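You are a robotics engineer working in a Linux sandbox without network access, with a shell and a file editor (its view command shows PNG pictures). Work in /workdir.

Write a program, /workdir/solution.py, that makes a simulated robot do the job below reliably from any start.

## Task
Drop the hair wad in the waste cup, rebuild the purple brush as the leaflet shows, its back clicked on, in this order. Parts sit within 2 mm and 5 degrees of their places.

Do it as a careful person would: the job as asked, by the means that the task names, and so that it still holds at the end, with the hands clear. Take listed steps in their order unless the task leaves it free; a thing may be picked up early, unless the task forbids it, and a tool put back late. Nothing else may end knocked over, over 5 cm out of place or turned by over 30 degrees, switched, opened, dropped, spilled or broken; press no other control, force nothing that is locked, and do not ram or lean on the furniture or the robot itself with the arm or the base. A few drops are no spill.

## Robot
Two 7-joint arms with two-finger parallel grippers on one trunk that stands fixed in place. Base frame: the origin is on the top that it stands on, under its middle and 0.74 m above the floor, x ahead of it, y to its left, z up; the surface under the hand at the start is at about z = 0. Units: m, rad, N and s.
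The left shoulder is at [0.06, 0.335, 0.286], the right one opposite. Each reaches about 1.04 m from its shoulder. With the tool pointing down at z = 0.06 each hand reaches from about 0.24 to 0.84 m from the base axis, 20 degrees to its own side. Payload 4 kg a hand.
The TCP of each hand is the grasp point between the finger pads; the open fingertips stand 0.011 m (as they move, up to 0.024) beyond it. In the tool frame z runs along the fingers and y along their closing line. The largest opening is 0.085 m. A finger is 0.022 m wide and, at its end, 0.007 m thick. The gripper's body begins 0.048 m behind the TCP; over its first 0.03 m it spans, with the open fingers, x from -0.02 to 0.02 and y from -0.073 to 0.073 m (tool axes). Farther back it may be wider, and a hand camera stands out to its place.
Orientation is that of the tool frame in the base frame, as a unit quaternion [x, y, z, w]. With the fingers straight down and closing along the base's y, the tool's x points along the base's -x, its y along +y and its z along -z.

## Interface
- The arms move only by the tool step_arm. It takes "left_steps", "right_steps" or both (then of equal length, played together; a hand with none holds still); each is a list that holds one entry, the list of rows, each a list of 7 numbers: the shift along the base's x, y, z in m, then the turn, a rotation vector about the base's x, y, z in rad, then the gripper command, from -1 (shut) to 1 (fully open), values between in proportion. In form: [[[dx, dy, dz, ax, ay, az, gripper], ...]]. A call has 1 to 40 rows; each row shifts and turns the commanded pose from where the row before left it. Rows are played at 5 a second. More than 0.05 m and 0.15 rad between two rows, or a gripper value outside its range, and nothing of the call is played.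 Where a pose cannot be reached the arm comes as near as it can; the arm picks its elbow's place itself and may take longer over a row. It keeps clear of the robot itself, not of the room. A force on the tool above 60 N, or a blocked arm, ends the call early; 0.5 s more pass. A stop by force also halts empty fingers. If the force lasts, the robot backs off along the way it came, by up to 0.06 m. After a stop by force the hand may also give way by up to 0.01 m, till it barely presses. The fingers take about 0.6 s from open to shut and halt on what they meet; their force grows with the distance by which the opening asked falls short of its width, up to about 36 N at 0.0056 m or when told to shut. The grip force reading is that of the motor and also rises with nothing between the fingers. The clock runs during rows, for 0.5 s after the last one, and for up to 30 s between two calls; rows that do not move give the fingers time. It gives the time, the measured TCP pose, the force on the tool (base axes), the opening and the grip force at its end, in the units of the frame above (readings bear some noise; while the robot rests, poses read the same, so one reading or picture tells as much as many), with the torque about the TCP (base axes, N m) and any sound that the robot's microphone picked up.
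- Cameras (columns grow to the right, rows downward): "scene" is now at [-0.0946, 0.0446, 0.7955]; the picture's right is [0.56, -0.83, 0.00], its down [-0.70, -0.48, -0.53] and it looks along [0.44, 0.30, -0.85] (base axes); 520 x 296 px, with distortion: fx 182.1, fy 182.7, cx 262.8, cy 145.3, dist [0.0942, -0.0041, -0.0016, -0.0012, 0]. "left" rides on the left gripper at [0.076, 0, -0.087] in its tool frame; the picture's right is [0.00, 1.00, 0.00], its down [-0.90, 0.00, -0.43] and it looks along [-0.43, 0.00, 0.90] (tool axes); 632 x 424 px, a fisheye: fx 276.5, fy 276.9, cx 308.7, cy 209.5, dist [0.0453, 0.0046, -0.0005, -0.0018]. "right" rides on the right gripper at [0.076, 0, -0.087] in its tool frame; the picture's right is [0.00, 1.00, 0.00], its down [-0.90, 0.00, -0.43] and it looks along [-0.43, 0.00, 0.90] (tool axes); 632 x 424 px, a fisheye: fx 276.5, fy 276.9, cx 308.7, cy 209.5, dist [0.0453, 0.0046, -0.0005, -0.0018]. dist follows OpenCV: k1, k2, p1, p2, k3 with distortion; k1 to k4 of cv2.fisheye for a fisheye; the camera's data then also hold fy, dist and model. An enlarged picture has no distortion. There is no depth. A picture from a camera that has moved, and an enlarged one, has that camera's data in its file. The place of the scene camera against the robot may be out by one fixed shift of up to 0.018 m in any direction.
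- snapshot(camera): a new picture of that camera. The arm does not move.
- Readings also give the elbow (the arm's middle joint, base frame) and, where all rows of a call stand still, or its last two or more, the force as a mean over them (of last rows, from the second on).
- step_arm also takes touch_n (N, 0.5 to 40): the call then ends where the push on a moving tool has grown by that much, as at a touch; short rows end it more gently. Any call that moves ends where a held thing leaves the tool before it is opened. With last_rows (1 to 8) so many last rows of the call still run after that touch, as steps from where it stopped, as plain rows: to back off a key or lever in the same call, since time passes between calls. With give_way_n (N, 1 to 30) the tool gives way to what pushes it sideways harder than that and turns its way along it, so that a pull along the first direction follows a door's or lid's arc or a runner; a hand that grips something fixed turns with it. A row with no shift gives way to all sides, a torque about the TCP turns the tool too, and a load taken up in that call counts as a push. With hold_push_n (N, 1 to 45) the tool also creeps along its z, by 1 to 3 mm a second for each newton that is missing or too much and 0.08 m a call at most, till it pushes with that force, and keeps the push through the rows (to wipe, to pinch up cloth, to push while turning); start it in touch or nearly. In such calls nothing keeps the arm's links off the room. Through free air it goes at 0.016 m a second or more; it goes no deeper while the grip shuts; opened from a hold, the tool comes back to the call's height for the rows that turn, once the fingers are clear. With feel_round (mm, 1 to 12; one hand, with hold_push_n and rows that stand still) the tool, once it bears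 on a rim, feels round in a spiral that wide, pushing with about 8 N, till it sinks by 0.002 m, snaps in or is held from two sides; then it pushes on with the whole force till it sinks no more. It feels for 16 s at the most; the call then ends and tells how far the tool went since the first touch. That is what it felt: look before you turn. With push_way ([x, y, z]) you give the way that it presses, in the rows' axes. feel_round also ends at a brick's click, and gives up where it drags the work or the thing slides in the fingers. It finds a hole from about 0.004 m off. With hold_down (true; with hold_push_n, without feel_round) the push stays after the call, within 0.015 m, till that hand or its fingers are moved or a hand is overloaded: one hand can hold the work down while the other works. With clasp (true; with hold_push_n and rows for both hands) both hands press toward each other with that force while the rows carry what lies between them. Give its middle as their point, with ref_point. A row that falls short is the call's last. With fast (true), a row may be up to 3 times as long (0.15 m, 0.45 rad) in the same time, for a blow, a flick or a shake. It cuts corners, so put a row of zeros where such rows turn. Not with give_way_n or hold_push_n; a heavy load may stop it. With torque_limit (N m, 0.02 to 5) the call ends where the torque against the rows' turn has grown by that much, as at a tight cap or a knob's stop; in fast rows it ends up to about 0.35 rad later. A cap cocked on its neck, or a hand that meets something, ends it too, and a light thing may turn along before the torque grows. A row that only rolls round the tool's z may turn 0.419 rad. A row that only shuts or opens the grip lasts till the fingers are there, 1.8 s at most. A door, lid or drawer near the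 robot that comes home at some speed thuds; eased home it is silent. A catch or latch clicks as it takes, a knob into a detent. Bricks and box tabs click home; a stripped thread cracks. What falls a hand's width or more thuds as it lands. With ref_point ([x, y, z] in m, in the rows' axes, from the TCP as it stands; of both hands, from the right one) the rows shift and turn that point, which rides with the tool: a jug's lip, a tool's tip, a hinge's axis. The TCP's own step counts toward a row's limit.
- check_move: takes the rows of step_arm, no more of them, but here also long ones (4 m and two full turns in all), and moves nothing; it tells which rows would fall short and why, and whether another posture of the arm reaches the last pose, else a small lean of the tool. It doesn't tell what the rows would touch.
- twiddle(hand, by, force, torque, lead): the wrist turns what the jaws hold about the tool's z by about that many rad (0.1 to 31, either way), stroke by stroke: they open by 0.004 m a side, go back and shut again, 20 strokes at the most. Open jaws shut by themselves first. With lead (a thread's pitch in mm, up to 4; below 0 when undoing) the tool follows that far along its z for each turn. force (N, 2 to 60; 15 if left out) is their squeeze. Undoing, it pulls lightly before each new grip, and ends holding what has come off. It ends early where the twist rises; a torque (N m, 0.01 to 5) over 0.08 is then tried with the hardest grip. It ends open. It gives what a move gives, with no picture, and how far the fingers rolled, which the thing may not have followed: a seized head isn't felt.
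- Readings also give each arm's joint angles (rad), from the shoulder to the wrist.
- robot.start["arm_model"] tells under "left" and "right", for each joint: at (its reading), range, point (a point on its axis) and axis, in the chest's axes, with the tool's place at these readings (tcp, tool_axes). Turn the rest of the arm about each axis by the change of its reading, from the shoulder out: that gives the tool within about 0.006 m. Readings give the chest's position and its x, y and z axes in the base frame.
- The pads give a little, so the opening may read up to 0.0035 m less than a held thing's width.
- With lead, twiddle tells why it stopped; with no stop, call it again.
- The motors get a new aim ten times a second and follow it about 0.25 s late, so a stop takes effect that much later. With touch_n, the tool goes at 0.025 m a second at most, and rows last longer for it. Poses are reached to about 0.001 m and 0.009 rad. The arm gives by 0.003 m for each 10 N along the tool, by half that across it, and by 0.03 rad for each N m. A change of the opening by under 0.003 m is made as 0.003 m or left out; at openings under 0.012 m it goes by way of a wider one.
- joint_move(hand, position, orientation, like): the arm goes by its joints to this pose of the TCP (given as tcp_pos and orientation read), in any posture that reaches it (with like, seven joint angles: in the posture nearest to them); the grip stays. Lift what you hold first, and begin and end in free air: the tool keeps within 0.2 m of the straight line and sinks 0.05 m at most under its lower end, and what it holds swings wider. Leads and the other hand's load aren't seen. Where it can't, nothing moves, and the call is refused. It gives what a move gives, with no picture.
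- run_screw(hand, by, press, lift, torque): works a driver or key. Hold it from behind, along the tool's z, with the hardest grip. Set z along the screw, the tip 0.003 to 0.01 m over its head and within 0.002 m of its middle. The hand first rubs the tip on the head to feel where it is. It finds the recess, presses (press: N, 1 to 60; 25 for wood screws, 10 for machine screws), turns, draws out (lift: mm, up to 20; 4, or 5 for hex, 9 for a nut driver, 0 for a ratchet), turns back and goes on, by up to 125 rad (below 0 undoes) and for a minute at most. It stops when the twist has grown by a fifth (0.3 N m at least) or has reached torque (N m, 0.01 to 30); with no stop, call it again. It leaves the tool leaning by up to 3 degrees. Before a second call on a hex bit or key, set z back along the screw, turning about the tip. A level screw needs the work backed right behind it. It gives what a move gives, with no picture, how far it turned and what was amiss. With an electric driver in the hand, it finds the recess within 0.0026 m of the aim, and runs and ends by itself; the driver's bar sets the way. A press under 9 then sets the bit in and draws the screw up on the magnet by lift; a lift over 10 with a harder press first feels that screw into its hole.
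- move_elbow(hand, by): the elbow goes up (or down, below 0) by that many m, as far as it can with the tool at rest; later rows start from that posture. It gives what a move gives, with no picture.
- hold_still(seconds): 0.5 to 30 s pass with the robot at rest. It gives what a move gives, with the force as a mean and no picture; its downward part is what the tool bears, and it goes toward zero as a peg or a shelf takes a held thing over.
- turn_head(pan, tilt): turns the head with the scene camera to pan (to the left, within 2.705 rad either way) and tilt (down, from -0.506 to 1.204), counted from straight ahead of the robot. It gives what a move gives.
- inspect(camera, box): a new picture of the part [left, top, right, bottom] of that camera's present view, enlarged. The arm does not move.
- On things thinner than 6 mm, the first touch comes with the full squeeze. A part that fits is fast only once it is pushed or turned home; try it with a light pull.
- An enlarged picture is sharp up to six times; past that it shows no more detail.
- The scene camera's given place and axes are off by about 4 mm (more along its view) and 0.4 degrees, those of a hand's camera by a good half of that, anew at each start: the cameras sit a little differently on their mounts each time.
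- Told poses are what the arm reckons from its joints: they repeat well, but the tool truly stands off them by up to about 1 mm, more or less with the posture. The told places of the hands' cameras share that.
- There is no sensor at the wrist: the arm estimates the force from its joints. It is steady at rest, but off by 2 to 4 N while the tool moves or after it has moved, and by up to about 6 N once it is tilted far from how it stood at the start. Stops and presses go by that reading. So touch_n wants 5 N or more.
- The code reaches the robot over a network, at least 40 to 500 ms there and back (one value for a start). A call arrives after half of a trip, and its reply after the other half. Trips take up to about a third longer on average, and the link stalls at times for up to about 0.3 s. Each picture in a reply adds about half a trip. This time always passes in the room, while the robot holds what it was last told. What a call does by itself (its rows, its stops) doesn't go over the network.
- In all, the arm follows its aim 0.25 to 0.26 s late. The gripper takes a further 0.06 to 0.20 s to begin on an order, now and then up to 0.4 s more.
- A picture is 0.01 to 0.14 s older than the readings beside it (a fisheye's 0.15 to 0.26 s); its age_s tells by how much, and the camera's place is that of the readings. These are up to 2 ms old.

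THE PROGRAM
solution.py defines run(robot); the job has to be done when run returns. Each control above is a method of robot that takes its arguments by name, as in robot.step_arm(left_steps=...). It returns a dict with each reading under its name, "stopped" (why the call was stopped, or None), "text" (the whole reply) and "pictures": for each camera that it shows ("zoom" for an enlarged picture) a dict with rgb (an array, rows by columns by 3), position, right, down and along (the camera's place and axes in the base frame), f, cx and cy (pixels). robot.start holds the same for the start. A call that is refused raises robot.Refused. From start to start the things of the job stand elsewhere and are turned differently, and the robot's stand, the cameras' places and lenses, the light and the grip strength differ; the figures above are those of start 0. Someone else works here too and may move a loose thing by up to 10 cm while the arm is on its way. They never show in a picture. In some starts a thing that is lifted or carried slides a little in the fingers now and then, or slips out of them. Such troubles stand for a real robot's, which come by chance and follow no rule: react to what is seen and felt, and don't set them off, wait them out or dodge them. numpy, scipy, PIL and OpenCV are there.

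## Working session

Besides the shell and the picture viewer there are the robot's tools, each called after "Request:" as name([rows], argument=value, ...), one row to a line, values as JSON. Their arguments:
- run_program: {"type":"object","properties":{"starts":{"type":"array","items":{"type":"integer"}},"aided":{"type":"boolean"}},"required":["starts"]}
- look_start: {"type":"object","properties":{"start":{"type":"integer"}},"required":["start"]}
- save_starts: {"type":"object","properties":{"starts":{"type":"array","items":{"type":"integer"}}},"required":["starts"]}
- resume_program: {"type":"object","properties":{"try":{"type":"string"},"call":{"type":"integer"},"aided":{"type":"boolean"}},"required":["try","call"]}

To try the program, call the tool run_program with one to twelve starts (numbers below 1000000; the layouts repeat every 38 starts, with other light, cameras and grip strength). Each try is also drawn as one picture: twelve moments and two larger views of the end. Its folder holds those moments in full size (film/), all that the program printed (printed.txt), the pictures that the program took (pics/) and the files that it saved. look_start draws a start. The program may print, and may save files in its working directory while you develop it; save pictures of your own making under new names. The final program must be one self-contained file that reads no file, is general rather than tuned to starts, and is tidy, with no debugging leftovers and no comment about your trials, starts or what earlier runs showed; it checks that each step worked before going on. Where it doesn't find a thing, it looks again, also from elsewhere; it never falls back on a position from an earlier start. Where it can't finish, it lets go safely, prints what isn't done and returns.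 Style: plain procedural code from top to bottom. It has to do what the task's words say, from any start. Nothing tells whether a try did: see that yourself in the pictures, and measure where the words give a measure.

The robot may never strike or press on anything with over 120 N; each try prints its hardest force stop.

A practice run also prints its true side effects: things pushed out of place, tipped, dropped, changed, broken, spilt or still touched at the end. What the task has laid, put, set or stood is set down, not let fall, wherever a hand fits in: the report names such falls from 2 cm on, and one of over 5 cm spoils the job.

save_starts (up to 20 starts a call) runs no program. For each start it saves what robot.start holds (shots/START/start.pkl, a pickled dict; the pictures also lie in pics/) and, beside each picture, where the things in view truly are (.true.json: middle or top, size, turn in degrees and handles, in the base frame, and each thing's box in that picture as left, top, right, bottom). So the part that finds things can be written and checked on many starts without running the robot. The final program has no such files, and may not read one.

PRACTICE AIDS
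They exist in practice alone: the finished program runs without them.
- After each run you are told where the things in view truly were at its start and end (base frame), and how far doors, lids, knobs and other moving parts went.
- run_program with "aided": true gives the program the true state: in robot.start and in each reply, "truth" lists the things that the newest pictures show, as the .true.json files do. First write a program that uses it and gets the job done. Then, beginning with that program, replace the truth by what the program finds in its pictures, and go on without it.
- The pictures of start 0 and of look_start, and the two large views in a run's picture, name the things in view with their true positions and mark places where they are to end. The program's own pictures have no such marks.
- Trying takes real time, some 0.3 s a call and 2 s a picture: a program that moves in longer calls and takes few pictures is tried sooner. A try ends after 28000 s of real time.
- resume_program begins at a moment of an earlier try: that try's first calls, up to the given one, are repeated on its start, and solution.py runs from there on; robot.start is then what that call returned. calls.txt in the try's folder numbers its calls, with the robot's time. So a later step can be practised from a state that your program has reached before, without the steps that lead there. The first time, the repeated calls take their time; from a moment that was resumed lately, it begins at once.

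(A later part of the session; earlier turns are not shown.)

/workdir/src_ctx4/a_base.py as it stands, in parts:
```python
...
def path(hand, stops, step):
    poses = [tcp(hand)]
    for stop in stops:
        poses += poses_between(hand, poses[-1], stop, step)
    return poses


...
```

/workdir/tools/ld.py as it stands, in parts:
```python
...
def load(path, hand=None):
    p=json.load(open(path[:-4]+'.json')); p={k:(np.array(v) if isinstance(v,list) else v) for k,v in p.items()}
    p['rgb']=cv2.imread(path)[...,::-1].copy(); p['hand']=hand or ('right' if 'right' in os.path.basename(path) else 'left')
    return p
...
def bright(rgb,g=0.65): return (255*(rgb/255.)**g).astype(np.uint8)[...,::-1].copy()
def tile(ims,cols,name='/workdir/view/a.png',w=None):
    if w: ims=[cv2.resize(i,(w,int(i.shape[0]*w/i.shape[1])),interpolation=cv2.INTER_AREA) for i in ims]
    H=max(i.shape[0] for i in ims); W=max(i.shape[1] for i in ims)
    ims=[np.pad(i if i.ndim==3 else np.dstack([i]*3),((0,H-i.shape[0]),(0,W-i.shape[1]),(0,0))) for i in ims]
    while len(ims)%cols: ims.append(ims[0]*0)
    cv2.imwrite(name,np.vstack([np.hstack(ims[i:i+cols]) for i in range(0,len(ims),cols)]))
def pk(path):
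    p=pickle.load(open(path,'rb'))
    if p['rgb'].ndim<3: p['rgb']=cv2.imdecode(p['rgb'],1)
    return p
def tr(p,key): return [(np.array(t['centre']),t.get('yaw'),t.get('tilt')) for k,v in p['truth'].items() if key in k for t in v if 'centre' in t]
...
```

```bash
cd /workdir && grep -v -E "spine_at|sink True|fit_row None" runs/024_start8/log.txt | cut -c1-240 | sed -n 8,140p
```

```text
#22 t45 get_ready None
#25 t50 search brush [302.0 614.0 26.0] y0.0 t0.0 s0.69 T[([300, 615, 29], 0.0, 0)]
#25 t50 find_in_depth brush [302.0 614.0 26.0] y0.0 t0.0 T[([300, 615, 29], 0.0, 0)]
#27 t51 wad_on True 0.71
#30 t56 free_spot [ 0.425 -0.031  0.   ]
#33 t61 search brush [302.0 614.0 26.0] y0.0 t0.0 s0.68 T[([300, 615, 29], 0.0, 0)]
#33 t61 find_in_depth brush [302.0 614.0 26.0] y0.0 t0.0 T[([300, 615, 29], 0.0, 0)]
#34 t61 best_grasp brush of 132: ('left', np.float64(1.6), '[250.0 614.0 40.9] y-0.0 t180.0', 0.05)
#38 t69 close_on left [249.6 614.4 41.6] y-0.1 t179.6 w0.026 cost 1.6
  #39 stop stopped in row 4 (left hand): the held thing left the tool;  [0.2497, 0.6143, 0.0715] 0.0 0.25
#39 SETBACK in bin_wad the brush slipped out
#40 t71 put_back None
   moved #43 hair wad [0.373, 0.615, 0.051] [0.369, 0.614, 0.051] 0.0 0
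#43 t74 search brush [297.0 612.0 26.0] y0.0 t0.0 s0.63 T[([300, 615, 29], 0.0, 0)]
   moved #46 hairbrush [0.3, 0.615, 0.029] [0.297, 0.614, 0.029] 0.0 0
#46 t77 search brush [298.0 613.0 26.0] y0.0 t0.0 s0.58 T[([297, 614, 29], 0.0, 0)]
#46 t77 find_in_depth brush [298.0 613.0 26.0] y0.0 t0.0 T[([297, 614, 29], 0.0, 0)]
#48 t79 wad_on True 0.74
#51 t85 free_spot [ 0.425 -0.031  0.   ]
#54 t90 search brush [299.0 613.0 26.0] y0.0 t0.0 s0.57 T[([297, 614, 29], 0.0, 0)]
#54 t90 find_in_depth brush [299.0 613.0 26.0] y0.0 t0.0 T[([297, 614, 29], 0.0, 0)]
#55 t90 best_grasp brush of 132: ('left', np.float64(1.6), '[247.0 613.0 40.9] y-0.0 t180.0', 0.05)
#59 t98 close_on left [247.2 613.4 41.5] y-0.1 t179.9 w0.026 cost 1.6
  #63 stop stopped in row 9 (left hand): the force on the tool changed  [0.3728, -0.03, 0.0292] 0.026 0.25
#65 t110 set_down left [373.5 -30.7 29.5] y-0.1 t179.9
   moved #68 hair wad [0.369, 0.614, 0.051] [0.495, -0.029, 0.039] 0.0 0
   moved #68 hairbrush [0.297, 0.614, 0.029] [0.423, -0.03, 0.017] 0.0 0
#68 t112 search brush [424.3 -30.1 14.0] y0.0 t0.0 s0.68 T[([423, -30, 17], 0.0, 0)]
#70 t114 wad_on True 0.80
#75 t128 close_on right [402.3 -31.1 31.6] y179.9 t154.7 w0.0195 cost 2.7
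#79 t135 close_on left [497.0 -30.1 48.7] y0.2 t179.6 w0.0488 cost 0.0
  #80 heard pop
   moved #87 hair wad [0.495, -0.029, 0.039] [0.312, 0.722, 0.182] 0.0 0
#87 t155 search cup [331.0 723.0 67.0] y0.0 t0.0 s0.74 T[([], -90.0, None)]
   moved #94 hair wad [0.312, 0.722, 0.182] [0.33, 0.726, 0.027] 3.0 2
#94 t163 search cup [330.0 723.0 67.0] y0.0 t0.0 s0.57 T[([], -90.0, None)]
#96 t165 wad_in_cup True T[([330, 726, 27], 3.0, 2)]
#96 t165 bin_wad None
#99 t172 search brush [424.3 -31.1 14.0] y0.0 t0.0 s0.69 T[([423, -30, 17], 1.0, 0)]
#99 t172 find_in_depth brush [424.3 -31.1 14.0] y0.0 t0.0 T[([423, -30, 17], 1.0, 0)]
#100 t172 best_grasp brush of 132: ('left', np.float64(0.0), '[412.3 -31.1 28.9] y-0.0 t180.0', 0.05)
#104 t180 close_on left [412.0 -30.6 29.5] y0.2 t179.8 w0.0195 cost 0.0
  #108 stop stopped in row 9 (left hand): the force on the tool changed  [0.2895, 0.615, 0.0416] 0.0195 0.2506
#110 t192 set_down left [289.7 614.5 41.5] y0.2 t179.8
   moved #113 hairbrush [0.423, -0.03, 0.017] [0.3, 0.615, 0.029] 0.0 0
#113 t195 search brush [302.0 614.0 26.0] y0.0 t0.0 s0.68 T[([300, 615, 29], 0.0, 0)]
#113 t195 find_in_depth brush [302.0 614.0 26.0] y0.0 t0.0 T[([300, 615, 29], 0.0, 0)]
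#113 t195 return_brush None
#116 t201 search back [188.0 107.0 20.0] y13.0 t0.0 s0.57 T[([192, 109, 19], -167.0, 0)]
#116 t201 search cushion [221.0 233.0 23.0] y67.0 t0.0 s0.64 T[([221, 234, 20], 67.0, 0)]
#118 t202 fit cushion [221.5 233.3 20.2] y66.6 t0.3 share 1.00 guess [221.0 233.0 23.0] y67.0 t0.0 T[([221, 234, 20], 67.0, 0)]
#118 t202 fit cushion [221.5 233.3 20.2] y66.6 t0.3 share 1.00 guess [221.5 233.3 20.2] y66.6 t0.3 T[([221, 234, 20], 67.0, 0)]
#118 t202 lying [221.5 233.3 20.1] y66.6 t0.3
#118 t202 best_grasp cushion of 2: None
#121 t207 free_spot [ 0.425 -0.031  0.   ]
#124 t212 search back [188.5 107.3 20.0] y12.0 t0.0 s0.54 T[([192, 109, 19], -167.0, 0)]
#124 t212 search cushion [221.5 233.3 23.0] y66.0 t0.0 s0.64 T[([221, 234, 20], 67.0, 0)]
#126 t213 fit cushion [221.3 233.3 20.4] y66.6 t0.6 share 1.00 guess [221.5 233.3 23.0] y66.0 t0.0 T[([221, 234, 20], 67.0, 0)]
#126 t213 fit cushion [221.3 233.3 20.4] y66.6 t0.6 share 1.00 guess [221.3 233.3 20.4] y66.6 t0.6 T[([221, 234, 20], 67.0, 0)]
#126 t213 lying [221.3 233.3 20.4] y66.6 t0.6
#128 t217 best_grasp cushion of 392: ('right', np.float64(0.0), '[221.1 233.3 44.3] y66.6 t179.4', 0.068)
#132 t228 close_on right [220.8 234.0 44.3] y66.6 t179.4 w0.0445 cost 0.0
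  #134 stop stopped in row 9 (right hand): the held thing left the tool; [0.3394, 0.5999, 0.2502] 0.0505 0.1006
#135 SETBACK in lay_out stopped in row 9 (right hand): the held thing left the tool; the commanded pose is now the measured one
#135 SETBACK in fit_cushion stopped in row 9 (right hand): the held thing left the tool; the commanded pose is now the measured one
#136 t233 put_back None
   moved #140 red brush cushion [0.221, 0.234, 0.02] [0.36, 0.051, 0.015] 83.0 11
#140 t239 search cushion None s0.00 T[([360, 51, 15], 83.0, 11)]
#143 t243 search cushion [361.2 48.6 11.0] y84.0 t0.0 s0.85 T[([360, 51, 15], 83.0, 11)]
#146 t247 search back None s0.25 T[([192, 109, 19], -167.0, 0)]
#146 t247 search cushion [360.8 52.1 28.0] y82.0 t0.0 s0.70 T[([360, 51, 15], 83.0, 11)]
#148 t248 fit cushion [360.5 51.0 15.7] y82.6 t11.1 share 1.00 guess [360.8 52.1 28.0] y82.0 t0.0 T[([360, 51, 15], 83.0, 11)]
#148 t248 fit cushion [360.5 51.0 15.7] y82.6 t11.1 share 1.00 guess [360.5 51.0 15.7] y82.6 t11.1 T[([360, 51, 15], 83.0, 11)]
#148 t248 lying [360.5 51.0 16.0] y82.6 t11.1
#149 t248 best_grasp cushion of 2: ('left', 0.6, '[360.7 50.6 39.9] y82.7 t178.9', 0.068)
#152 t253 free_spot [ 0.425 -0.071  0.   ]
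#155 t258 search back None s0.26 T[([192, 109, 19], -167.0, 0)]
#155 t258 search cushion [361.0 53.5 28.0] y82.0 t0.0 s0.71 T[([360, 51, 15], 83.0, 11)]
#157 t259 fit cushion [360.3 50.8 15.5] y82.7 t11.1 share 1.00 guess [361.0 53.5 28.0] y82.0 t0.0 T[([360, 51, 15], 83.0, 11)]
#157 t259 fit cushion [360.3 50.8 15.5] y82.7 t11.1 share 1.00 guess [360.3 50.8 15.5] y82.7 t11.1 T[([360, 51, 15], 83.0, 11)]
#157 t259 lying [360.3 50.8 16.1] y82.7 t11.1
#159 t264 best_grasp cushion of 392: ('left', np.float64(0.0), '[360.3 46.2 39.7] y82.7 t168.9', 0.068)
#163 t275 close_on left [360.5 46.0 41.1] y82.6 t169.2 w0.0445 cost 0.0
  #167 stop stopped in row 9 (left hand): the force on the tool changed  [0.4252, -0.0711, 0.0341] 0.0445 0.2508
#169 t285 set_down left [425.5 -71.0 33.4] y90.0 t179.7
#169 t285 lay_out None
   moved #172 red brush cushion [0.36, 0.051, 0.015] [0.426, -0.071, 0.008] 90.0 0
#172 t288 search back None s0.06 T[([192, 109, 19], -167.0, 0)]
#172 t288 search cushion [426.3 -73.1 11.0] y89.0 t0.0 s0.67 T[([426, -71, 8], 90.0, 0)]
#174 t289 fit cushion [426.1 -71.8 8.2] y90.2 t0.3 share 1.00 guess [426.3 -73.1 11.0] y89.0 t0.0 T[([426, -71, 8], 90.0, 0)]
#174 t289 fit cushion [426.1 -71.8 8.2] y90.2 t0.3 share 1.00 guess [426.1 -71.8 8.2] y90.2 t0.3 T[([426, -71, 8], 90.0, 0)]
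#174 t289 lying [426.1 -71.8 8.2] y90.2 t0.3
#175 t289 best_grasp cushion of 2: ('left', 0.6, '[426.1 -67.5 31.7] y90.3 t167.8', 0.068)
#179 t296 close_on left [425.4 -67.9 32.2] y89.8 t167.9 w0.0445 cost 0.6
   moved #183 red brush cushion [0.426, -0.071, 0.008] [0.157, 0.468, 0.079] 90.0 0
#183 t303 fit cushion [157.0 467.0 79.8] y89.7 t0.3 share 0.96 guess [157.2 468.2 79.3] y90.3 t0.2 T[([157, 468, 79], 90.0, 0)]
   moved #194 red brush cushion [0.157, 0.468, 0.079] [0.245, 0.47, 0.04] 90.0 0
#194 t315 fit cushion [245.4 468.9 40.5] y89.9 t0.7 share 0.89 guess [245.4 469.0 39.9] y90.0 t0.0 T[([245, 470, 40], 90.0, 0)]
#194 t315 fit cushion [245.4 468.9 40.0] y89.9 t0.0 share 0.87 guess [245.4 469.0 39.9] y90.0 t0.0 T[([245, 470, 40], 90.0, 0)]
#194 t315 cushion_sits True
#194 t315 fit_cushion None
#202 t327 close_on left [357.9 504.6 61.3] y-0.1 t168.0 w0.0035 cost 0.0
  #204 stop stopped in row 4 (left hand): the held thing left the tool;  [0.332, 0.4982, 0.1053] 0.0 0.2508
#205 SETBACK in fit_row stopped in row 4 (left hand): the held thing left the tool; the commanded pose is now the measured one
#206 t331 put_back None
#210 t336 slot_cover 0 0 0 0 0 0 0 0 0 0 []
#213 t341 free_spot [ 0.425 -0.031  0.   ]
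#223 t359 loose_row (array([351.9, 504.2,  26.1]), 'x', array([ 1.  , -0.01,  0.01]), 'z', array([-0.01,  0.02,  1.  ])) near [0.332 0.498 0.025] T[]
#231 t376 close_on left [357.1 504.7 60.4] y0.1 t168.1 w0.0035 cost 0.0
#235 t381 fit_ends d[-1.6 -0.1  0. ] r[-0.4  0.6  0. ] s[0.88 0.51 0.81] c[226.9 467.   72.1] t0.4 T([227, 468, 72], 89.0, 0)
#243 t391 slot_cover 100 0 0 0 0 0 0 0 0 0 []
#251 t403 close_on left [357.0 463.2 62.2] y-0.1 t167.9 w0.0035 cost 0.0
#255 t409 fit_ends d[-1.  -0.3 -0. ] r[-1.2  0.7  0. ] s[0.93 0.46 0.87] c[232.6 468.4  72.5] t1.3 T([232, 469, 72], 90.0, 0)
#263 t418 slot_cover 100 100 0 0 0 0 0 0 0 0 []
#271 t430 close_on left [357.6 420.4 61.3] y-0.1 t167.9 w0.0035 cost 0.0
#275 t435 fit_ends d[-1.1  0.  -0.2] r[0.  0.6 0. ] s[0.89 0.46 0.71] c[236.9 468.3  72.3] t0.7 T([237, 469, 73], 90.0, 1)
#283 t445 slot_cover 100 100 100 0 0 0 0 0 0 0 []
#291 t456 close_on left [357.1 378.1 62.1] y-0.1 t167.9 w0.0035 cost 0.0
#295 t462 fit_ends d[-1.1  0.  -0.4] r[-0.   0.4  0. ] s[0.87 0.5  0.95] c[241.  467.6  72. ] t0.6 T([241, 469, 72], 90.0, 0)
#303 t472 slot_cover 100 100 100 100 0 0 0 0 0 0 []
#311 t483 close_on left [357.3 336.3 60.9] y0.0 t167.9 w0.0035 cost 0.0
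#315 t489 fit_ends d[-1.4 -0.  -0.7] r[-0.2  0.5  0. ] s[0.63 0.55 0.96] c[245.3 467.1  71.8] t0.5 T([245, 468, 72], 90.0, 0)
#324 t500 slot_cover 100 100 100 100 100 0 0 0 0 0 []
#332 t511 close_on left [358.3 293.5 61.3] y0.2 t167.7 w0.0035 cost 0.0
#336 t517 fit_ends d[-1.4  0.4 -0.1] r[ 1.8  0.2 -0. ] s[0.95 0.47 0.96] c[248.1 467.5  72.5] t2.2 T([248, 469, 72], 90.0, 3)
#346 t528 slot_cover 100 100 100 100 100 100 0 0 0 0 []
#354 t540 close_on left [356.8 251.8 62.7] y-0.2 t167.8 w0.0035 cost 0.0
#358 t546 fit_ends d[-1.3  0.1  0.2] r[ 0.4  0.3 -0. ] s[0.93 0.46 0.68] c[253.4 467.7  72.9] t0.5 T([253, 469, 72], 90.0, 1)
#367 t556 slot_cover 100 100 100 100 100 100 100 0 0 0 []
#375 t567 close_on left [357.6 210.8 61.6] y0.0 t168.3 w0.0035 cost 0.0
#379 t573 fit_ends d[-1.7  0.1 -0.3] r[ 0.4  1.  -0. ] s[0.88 0.59 0.88] c[257.9 467.4  71.5] t0.5 T([258, 469, 72], 90.0, 0)
#387 t583 slot_cover 100 100 100 100 100 100 100 100 0 0 []
#395 t595 close_on left [357.6 169.0 61.2] y-0.0 t167.7 w0.0035 cost 0.0
```

```bash
cd /workdir && python3 - <<'EOF'
import sys; sys.path.insert(0,'tools')
from ld import *
ims=[bright(pk('runs/024_start37/p%03d.pkl'%n)['rgb']) for n in (79,82,85,88)]
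tile(ims,2)
import glob,json
for s in range(0,38):
    for f in glob.glob(f'shots/{s}/pics/*.true.json'):
        t=[x for x in json.load(open(f)) if 'leaflet' in x['name']] if isinstance(json.load(open(f)),list) else None
        if t: print(s,{k:v for k,v in t[0].items() if k not in('name','box')}); break
EOF
```

```text
(no output)
```

View /workdir/view/a.png

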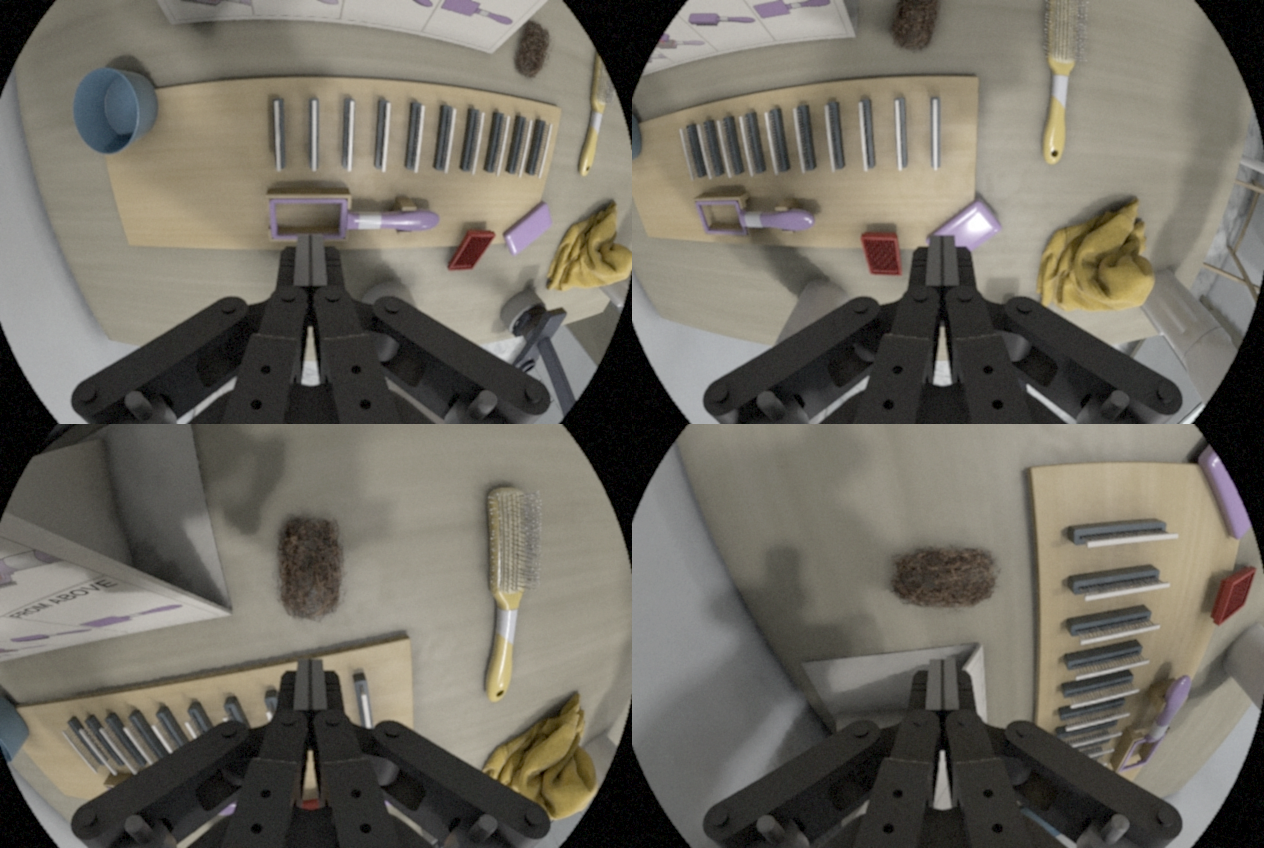

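```bash
cd /workdir && ls shots/0 shots/0/pics; python3 - <<'EOF'
import glob,json
for s in range(0,38):
    out={}
    for f in glob.glob(f'shots/{s}/**/*.true.json',recursive=True):
        d=json.load(open(f)); d=d if isinstance(d,list) else d.get('things',d)
        for t in d:
            if 'leaflet' in t['name']: out['L']=(t['centre'],t['size'],t.get('yaw'))
            elif 'board' in t['name']: out['B']=t['centre'][:2]
            elif not any(k in t['name'] for k in ('pin row','cushion','back','handle','cup','wad','hairbrush')): out[t['name']]=(t.get('centre'),t.get('size'))
    print(s,out)
EOF
```

```text
shots/0:
pics
start.pkl

shots/0/pics:
000_left.json
000_left.png
000_left.true.json
000_right.json
000_right.png
000_right.true.json
000_scene.json
000_scene.png
000_scene.true.json
0 {'L': ([0.578, 0.422, 0.133], [0.42, 0.193, 0.265], -91.0)}
1 {'yellow t-shirt': ([0.203, -0.185, 0.035], None)}
2 {'L': ([0.598, 0.564, 0.133], [0.42, 0.193, 0.265], -87.0)}
3 {'yellow t-shirt': ([0.203, -0.085, 0.035], None)}
4 {'L': ([0.583, 0.478, 0.133], [0.42, 0.193, 0.265], -89.0)}
5 {'L': ([0.559, 0.389, 0.133], [0.42, 0.193, 0.265], -90.0)}
6 {'L': ([0.563, 0.438, 0.133], [0.42, 0.193, 0.265], -89.0), 'B': [0.3, 0.425]}
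7 {}
8 {}
9 {'B': [0.3, 0.425]}
10 {'B': [0.35, 0.425]}
11 {'L': ([0.621, 0.369, 0.133], [0.42, 0.193, 0.265], -91.0)}
12 {'B': [0.3, 0.425]}
13 {'B': [0.3, 0.425]}
14 {'L': ([0.579, 0.38, 0.133], [0.42, 0.193, 0.265], -87.0)}
15 {'L': ([0.572, 0.398, 0.133], [0.42, 0.193, 0.265], -87.0)}
16 {'L': ([0.591, 0.437, 0.133], [0.42, 0.193, 0.265], -88.0), 'B': [0.3, 0.425]}
17 {'L': ([0.562, 0.323, 0.133], [0.42, 0.193, 0.265], -86.0)}
18 {'B': [0.35, 0.475]}
19 {}
20 {'yellow t-shirt': ([0.153, -0.135, 0.035], None)}
21 {'yellow t-shirt': ([0.203, -0.085, 0.035], None)}
22 {}
23 {'B': [0.35, 0.475]}
24 {'L': ([0.552, 0.349, 0.133], [0.42, 0.193, 0.265], -85.0)}
25 {}
26 {'L': ([0.594, 0.509, 0.133], [0.42, 0.193, 0.265], -87.0)}
27 {}
28 {'L': ([0.604, 0.49, 0.133], [0.42, 0.193, 0.265], -95.0)}
29 {}
30 {'L': ([0.619, 0.431, 0.133], [0.42, 0.193, 0.265], -89.0)}
31 {'L': ([0.64, 0.444, 0.133], [0.42, 0.193, 0.265], -90.0)}
32 {'L': ([0.574, 0.482, 0.133], [0.42, 0.193, 0.265], -85.0)}
33 {}
34 {'L': ([0.568, 0.393, 0.133], [0.42, 0.193, 0.265], -98.0)}
35 {'B': [0.35, 0.475]}
36 {'yellow t-shirt': ([0.153, -0.135, 0.035], None)}
37 {'L': ([0.584, 0.426, 0.133], [0.42, 0.193, 0.265], -94.0)}
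```

```bash
cd /workdir && grep -H "moved.*\(leaflet\|board\|shirt\|cup\|handle\)" runs/02[234]*/log.txt | cut -c1-200; python3 - <<'EOF'
import sys; sys.path.insert(0,'tools')
from ld import *
L={}
for d in sorted(glob.glob('runs/02[234]_start*')):
    fs=sorted(glob.glob(d+'/p*.pkl'))
    vals=[]
    for f in fs:
        p=pickle.load(open(f,'rb')); t=tr(p,'leaflet')
        if t and (not vals or np.abs(vals[-1][1]-t[0][0]).max()>0.0005): vals.append((f[-8:],t[0][0],t[0][1]))
    print(d,vals,tr(p,'board')[:1])
EOF
grep -v -E "spine_at|sink True|fit_row None" runs/024_start17/log.txt | cut -c1-200 | tail -42
```

```text
runs/022_start10/log.txt:   moved #427 purple brush handle [0.295, 0.405, 0.043] [0.221, 0.404, 0.083] -90.0 0
runs/022_start10/log.txt:   moved #451 purple brush handle [0.221, 0.404, 0.083] [0.295, 0.404, 0.048] -90.0 3
runs/022_start10/log.txt:   moved #462 purple brush handle [0.295, 0.404, 0.048] [0.22, 0.405, 0.088] -90.0 2
runs/022_start10/log.txt:   moved #482 purple brush handle [0.22, 0.405, 0.088] [0.295, 0.404, 0.048] -90.0 3
runs/022_start10/log.txt:   moved #493 purple brush handle [0.295, 0.404, 0.048] [0.221, 0.404, 0.084] -90.0 1
runs/022_start10/log.txt:   moved #514 purple brush handle [0.221, 0.404, 0.084] [0.295, 0.404, 0.048] -90.0 3
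runs/022_start10/log.txt:   moved #525 purple brush handle [0.295, 0.404, 0.048] [0.22, 0.406, 0.086] -90.0 2
runs/022_start16/log.txt:   moved #443 purple brush handle [0.245, 0.405, 0.043] [0.171, 0.404, 0.082] -90.0 0
runs/022_start16/log.txt:   moved #464 purple brush handle [0.171, 0.404, 0.082] [0.246, 0.403, 0.048] -91.0 0
runs/022_start16/log.txt:   moved #475 purple brush handle [0.246, 0.403, 0.048] [0.172, 0.402, 0.087] -90.0 1
runs/022_start16/log.txt:   moved #495 purple brush handle [0.172, 0.402, 0.087] [0.245, 0.404, 0.048] -90.0 3
runs/022_start16/log.txt:   moved #506 purple brush handle [0.245, 0.404, 0.048] [0.171, 0.404, 0.083] -90.0 0
runs/022_start16/log.txt:   moved #527 purple brush handle [0.171, 0.404, 0.083] [0.245, 0.404, 0.048] -90.0 3
runs/022_start16/log.txt:   moved #538 purple brush handle [0.245, 0.404, 0.048] [0.171, 0.403, 0.083] -90.0 0
runs/022_start25/log.txt:   moved #419 purple brush handle [0.245, 0.405, 0.043] [0.169, 0.406, 0.083] -90.0 3
runs/022_start25/log.txt:   moved #439 purple brush handle [0.169, 0.406, 0.083] [0.244, 0.404, 0.048] -90.0 3
runs/022_start25/log.txt:   moved #450 purple brush handle [0.244, 0.404, 0.048] [0.17, 0.405, 0.087] -90.0 2
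runs/022_start25/log.txt:   moved #481 purple brush handle [0.17, 0.405, 0.087] [0.245, 0.403, 0.048] -90.0 3
runs/022_start25/log.txt:   moved #492 purple brush handle [0.245, 0.403, 0.048] [0.17, 0.406, 0.087] -90.0 2
runs/022_start25/log.txt:   moved #524 purple brush handle [0.17, 0.406, 0.087] [0.245, 0.404, 0.048] -91.0 0
runs/022_start25/log.txt:   moved #535 purple brush handle [0.245, 0.404, 0.048] [0.169, 0.404, 0.087] -91.0 0
runs/022_start8/log.txt:   moved #408 purple brush handle [0.245, 0.405, 0.043] [0.171, 0.403, 0.082] -90.0 1
runs/022_start8/log.txt:   moved #431 purple brush handle [0.171, 0.403, 0.082] [0.246, 0.402, 0.048] -90.0 3
runs/022_start8/log.txt:   moved #442 purple brush handle [0.246, 0.402, 0.048] [0.171, 0.403, 0.083] -90.0 0
runs/022_start8/log.txt:   moved #463 purple brush handle [0.171, 0.403, 0.083] [0.245, 0.404, 0.048] -90.0 3
runs/022_start8/log.txt:   moved #474 purple brush handle [0.245, 0.404, 0.048] [0.171, 0.405, 0.085] -90.0 1
runs/022_start8/log.txt:   moved #509 purple brush handle [0.171, 0.405, 0.085] [0.245, 0.405, 0.048] -90.0 3
runs/022_start8/log.txt:   moved #520 purple brush handle [0.245, 0.405, 0.048] [0.171, 0.405, 0.084] -90.0 1
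runs/022_start10 [('p290.pkl', array([0.607, 0.465, 0.133]), -95.0)] [(array([0.35 , 0.425, 0.023]), -90.0, 0)]
runs/022_start16 [('p150.pkl', array([0.591, 0.437, 0.133]), -88.0)] [(array([0.3  , 0.425, 0.023]), -90.0, 0)]
runs/022_start2 [('p065.pkl', array([0.598, 0.564, 0.133]), -87.0)] [(array([0.35 , 0.475, 0.023]), -90.0, 0)]
runs/022_start21 [] [(array([0.35 , 0.475, 0.023]), -90.0, 0)]
runs/022_start22 [] [(array([0.35 , 0.375, 0.023]), -90.0, 0)]
runs/022_start25 [('p295.pkl', array([0.587, 0.38 , 0.133]), -90.0)] [(array([0.3  , 0.425, 0.023]), -90.0, 0)]
runs/022_start4 [] [(array([0.3  , 0.425, 0.023]), -90.0, 0)]
runs/022_start8 [('p030.pkl', array([0.595, 0.317, 0.133]), -89.0)] [(array([0.3  , 0.425, 0.023]), -90.0, 0)]
runs/023_start0 [('p179.pkl', array([0.578, 0.422, 0.133]), -91.0)] [(array([0.3  , 0.425, 0.023]), -90.0, 0)]
runs/023_start11 [] [(array([0.35 , 0.375, 0.023]), -90.0, 0)]
runs/023_start3 [('p081.pkl', array([0.638, 0.462, 0.133]), -92.0)] [(array([0.35 , 0.475, 0.023]), -90.0, 0)]
runs/023_start5 [('p075.pkl', array([0.559, 0.389, 0.133]), -90.0)] [(array([0.3  , 0.425, 0.023]), -90.0, 0)]
runs/023_start7 [('p088.pkl', array([0.563, 0.469, 0.133]), -88.0)] [(array([0.3  , 0.425, 0.023]), -90.0, 0)]
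runs/023_start9 [('p236.pkl', array([0.579, 0.468, 0.133]), -96.0)] [(array([0.3  , 0.425, 0.023]), -90.0, 0)]
runs/024_start10 [] [(array([0.35 , 0.425, 0.023]), -90.0, 0)]
runs/024_start14 [('p047.pkl', array([0.579, 0.38 , 0.133]), -87.0)] [(array([0.3  , 0.425, 0.023]), -90.0, 0)]
runs/024_start17 [('p010.pkl', array([0.562, 0.323, 0.133]), -86.0)] [(array([0.3  , 0.425, 0.023]), -90.0, 0)]
runs/024_start25 [] [(array([0.3  , 0.425, 0.023]), -90.0, 0)]
runs/024_start33 [('p030.pkl', array([0.563, 0.372, 0.133]), -91.0)] [(array([0.3  , 0.425, 0.023]), -90.0, 0)]
runs/024_start37 [('p085.pkl', array([0.584, 0.426, 0.133]), -94.0)] [(array([0.3  , 0.425, 0.023]), -90.0, 0)]
runs/024_start4 [] [(array([0.3  , 0.425, 0.023]), -90.0, 0)]
runs/024_start8 [('p030.pkl', array([0.595, 0.317, 0.133]), -89.0)] [(array([0.3  , 0.425, 0.023]), -90.0, 0)]
#343 t461 slot_cover 100 100 100 100 100 100 100 100 100 0 []
#351 t471 close_on left [354.8 127.9 61.0] y-0.3 t168.0 w0.0036 cost 0.0
#355 t477 fit_ends d[ 1.3 -0.1 -0.4] r[-0.4  0.5  0. ] s[0.7  0.35 0.82] c[266.4 470.8  72.9] t0.3 T([267, 471, 73], 90.0, 1)
  #358 stop stopped in row 5 (left hand): the force on the tool changed  [0.2647, 0.4725, 0.091] 0.0036 0.2495
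  #363 stop stopped in row 6 (left hand): the force on the tool changed  [0.2648, 0.4724, 0.0912] 0.0036 0.2494
#375 t496 slot_cover 100 100 100 100 100 100 100 100 100 100 []
  #376 !! left hand out of reach, approached as far as the arm can: row 5 (row 5: the arm would meet the robot's body; short by 0.023 m and 0.035 rad)
#378 t501 search back None s0.06 T[([183, 53, 14], 49.0, 8)]
#378 SETBACK in lying lost sight of the back
#378 SETBACK in fit_back lost sight of the back
#378 t501 put_back None
#381 t505 search back None s0.34 T[([183, 53, 14], 49.0, 8)]
#384 t508 search back [182.3 47.6 8.0] y39.0 t0.0 s0.61 T[([183, 53, 14], 49.0, 8)]
#387 t512 search back [181.3 54.6 8.0] y49.0 t0.0 s0.68 T[([183, 53, 14], 49.0, 8)]
#389 t513 fit back [182.2 54.3 14.0] y49.0 t9.2 share 0.99 guess [181.3 54.6 8.0] y49.0 t0.0 T[([183, 53, 14], 49.0, 8)]
#389 t513 fit back [182.2 54.3 14.0] y49.0 t9.3 share 0.99 guess [182.2 54.3 14.0] y49.0 t9.2 T[([183, 53, 14], 49.0, 8)]
#389 t513 lying [182.2 54.3 14.9] y49.0 t9.3
#390 t513 best_grasp back of 2: ('left', 0.6, '[183.8 54.6 33.2] y49.7 t175.5', 0.07400000000000001)
#393 t516 free_spot [ 0.423 -0.03   0.   ]
#396 t519 search back [181.2 54.3 8.0] y50.0 t0.0 s0.69 T[([183, 53, 14], 49.0, 8)]
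#398 t520 fit back [182.0 54.0 13.6] y49.2 t9.6 share 0.95 guess [181.2 54.3 8.0] y50.0 t0.0 T[([183, 53, 14], 49.0, 8)]
#398 t520 fit back [182.0 54.0 13.7] y49.2 t9.7 share 0.95 guess [182.0 54.0 13.6] y49.2 t9.6 T[([183, 53, 14], 49.0, 8)]
#398 t520 lying [182.0 54.0 15.2] y49.2 t9.7
#400 t526 best_grasp back of 392: ('left', np.float64(0.0), '[180.7 51.2 33.2] y49.2 t170.3', 0.07400000000000001)
#404 t539 close_on left [181.3 50.3 33.5] y49.1 t170.2 w0.058 cost 0.0
  #408 stop stopped in row 9 (left hand): the force on the tool changed  [0.4237, -0.0316, 0.0268] 0.058 0.2495
#410 t549 set_down left [423.8 -30.6 25.7] y89.7 t180.0
#410 t549 lay_out None
   moved #413 purple brush back [0.183, 0.053, 0.014] [0.422, -0.031, 0.007] 90.0 0
#413 t551 search back [421.8 -30.4 8.0] y90.0 t0.0 s0.64 T[([422, -31, 7], 90.0, 0)]
#415 t552 fit back [421.6 -29.7 5.9] y90.1 t0.3 share 1.00 guess [421.8 -30.4 8.0] y90.0 t0.0 T[([422, -31, 7], 90.0, 0)]
#415 t552 fit back [421.6 -29.7 5.9] y90.1 t0.3 share 1.00 guess [421.6 -29.7 5.9] y90.1 t0.3 T[([422, -31, 7], 90.0, 0)]
#415 t552 lying [421.6 -29.7 7.1] y90.1 t0.3
#416 t552 best_grasp back of 2: ('left', np.float64(0.7), '[421.7 -25.7 25.0] y90.2 t168.0', 0.07400000000000001)
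#420 t558 close_on left [421.7 -25.7 25.0] y90.2 t167.9 w0.058 cost 0.7
   moved #424 purple brush back [0.422, -0.031, 0.007] [0.157, 0.471, 0.087] 90.0 0
#424 t566 fit back [156.4 471.2 86.9] y89.9 t1.0 share 0.82 guess [157.5 471.9 87.5] y90.0 t0.3 T[([157, 471, 87], 90.0, 0)]
  #429 stop stopped in row 6 (left hand): the force on the tool changed  [0.2447, 0.475, 0.0666] 0.058 0.2495
  #434 heard snap
  #434 stop stopped in row 28 (left hand): the force on the tool changed [0.2446, 0.4644, 0.0791] 0.0 0.2494
#435 t583 fit_back None
wall {'step_arm': 1243, 'joint_move': 26, 'snapshot': 88, 'inspect': 71, 'check_move': 9} cpu 12
```

View /workdir/runs/024_start33/film.png

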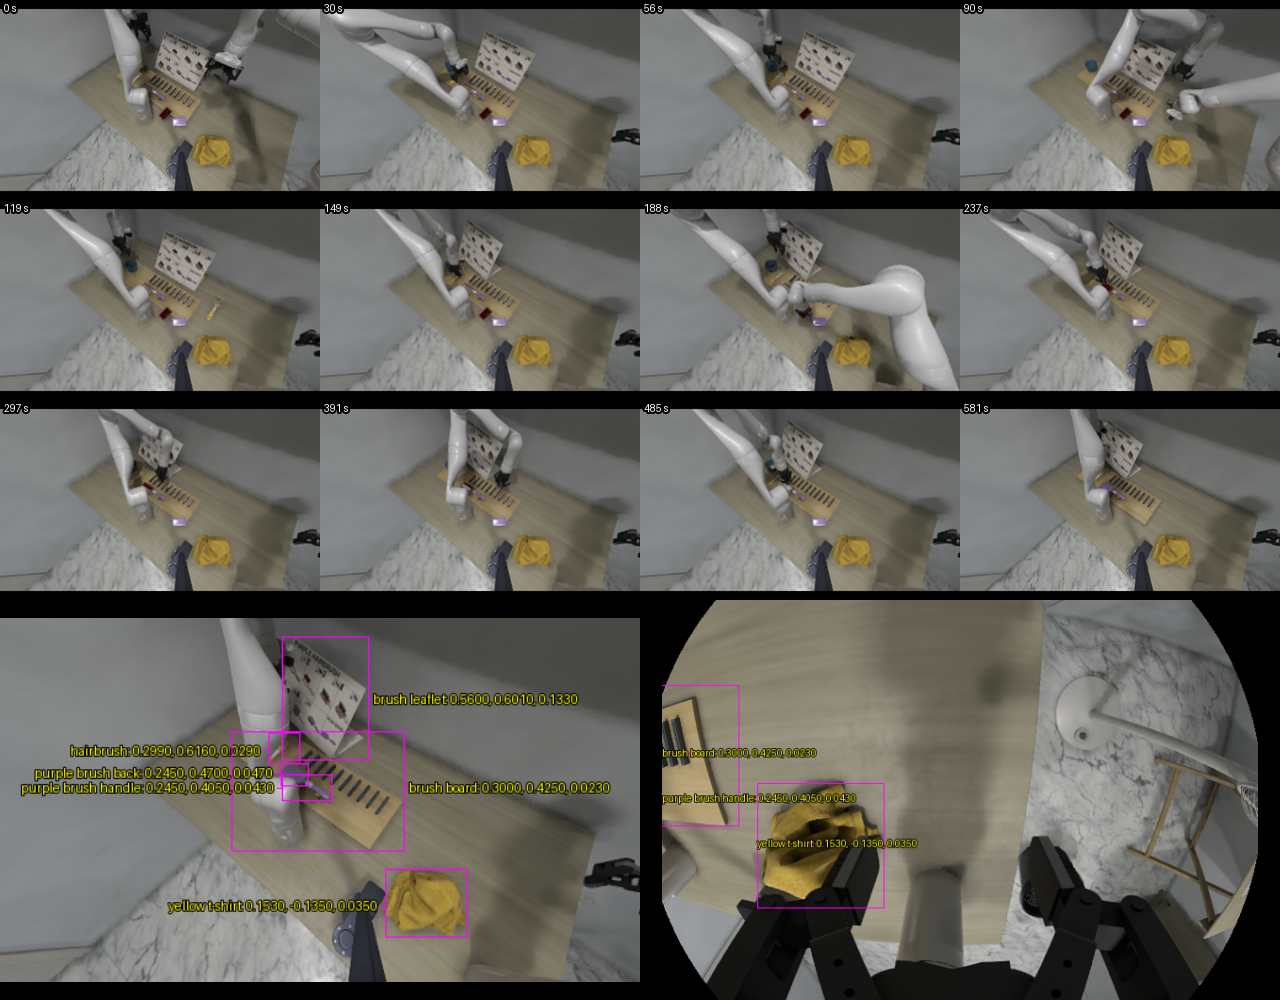

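```bash
cd /workdir && grep -v -E "spine_at|sink True|fit_row None" runs/024_start33/log.txt | cut -c1-200 | sed -n 12,42p
```

```text
#30 t52 free_spot [ 0.426 -0.03   0.   ]
#33 t58 search brush [302.0 615.0 26.0] y0.0 t0.0 s0.68 T[([300, 615, 29], 0.0, 0)]
#33 t58 find_in_depth brush [302.0 615.0 26.0] y0.0 t0.0 T[([300, 615, 29], 0.0, 0)]
#34 t58 best_grasp brush of 132: ('left', np.float64(2.0), '[240.0 615.0 40.9] y-0.0 t180.0', 0.05)
#38 t65 close_on left [240.4 615.4 41.0] y-0.1 t180.0 w0.0279 cost 2.0
  #42 stop stopped in row 9 (left hand): the force on the tool changed  [0.3643, -0.0295, 0.0288] 0.0279 0.2501
#44 t76 set_down left [364.6 -29.4 29.0] y-0.1 t180.0
   moved #47 hair wad [0.373, 0.615, 0.051] [0.498, -0.029, 0.039] 0.0 0
   moved #47 hairbrush [0.3, 0.615, 0.029] [0.425, -0.029, 0.017] 0.0 0
#47 t79 search brush [426.2 -29.8 14.0] y0.0 t0.0 s0.65 T[([425, -29, 17], 0.0, 0)]
#49 t80 wad_on True 0.80
#54 t93 close_on right [403.9 -30.8 29.8] y-179.8 t155.0 w0.0196 cost 2.7
  #58 heard pop
#58 t101 close_on left [499.9 -29.1 49.1] y-0.0 t179.7 w0.0488 cost 0.0
   moved #66 hair wad [0.498, -0.029, 0.039] [0.307, 0.722, 0.183] 0.0 16
#66 t119 search cup [332.0 724.0 67.0] y0.0 t0.0 s0.78 T[([], -90.0, None)]
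   moved #73 hair wad [0.307, 0.722, 0.183] [0.332, 0.724, 0.027] -24.0 3
#73 t126 search cup [331.0 724.0 67.0] y0.0 t0.0 s0.55 T[([], -90.0, None)]
#75 t128 wad_in_cup True T[([332, 724, 27], -24.0, 3)]
#75 t128 bin_wad None
#78 t133 search brush [426.2 -29.8 14.0] y0.0 t0.0 s0.66 T[([425, -30, 17], 0.0, 0)]
#78 t133 find_in_depth brush [426.2 -29.8 14.0] y0.0 t0.0 T[([425, -30, 17], 0.0, 0)]
#79 t133 best_grasp brush of 132: ('left', np.float64(0.0), '[414.2 -29.8 28.9] y-0.0 t180.0', 0.05)
#83 t139 close_on left [414.9 -29.6 29.6] y-0.2 t179.6 w0.0196 cost 0.0
  #87 stop stopped in row 8 (left hand): the force on the tool changed  [0.2902, 0.6154, 0.0414] 0.0196 0.2507
#89 t151 set_down left [290.7 615.2 41.6] y-0.2 t179.6
   moved #92 hairbrush [0.425, -0.03, 0.017] [0.299, 0.616, 0.029] 0.0 0
#92 t153 search brush [302.0 616.0 26.0] y0.0 t0.0 s0.69 T[([299, 616, 29], 0.0, 0)]
#92 t153 find_in_depth brush [302.0 616.0 26.0] y0.0 t0.0 T[([299, 616, 29], 0.0, 0)]
#92 t153 return_brush None
#95 t158 search back [178.0 120.3 25.0] y125.0 t0.0 s0.70 T[([172, 117, 16], -52.0, 11)]
```

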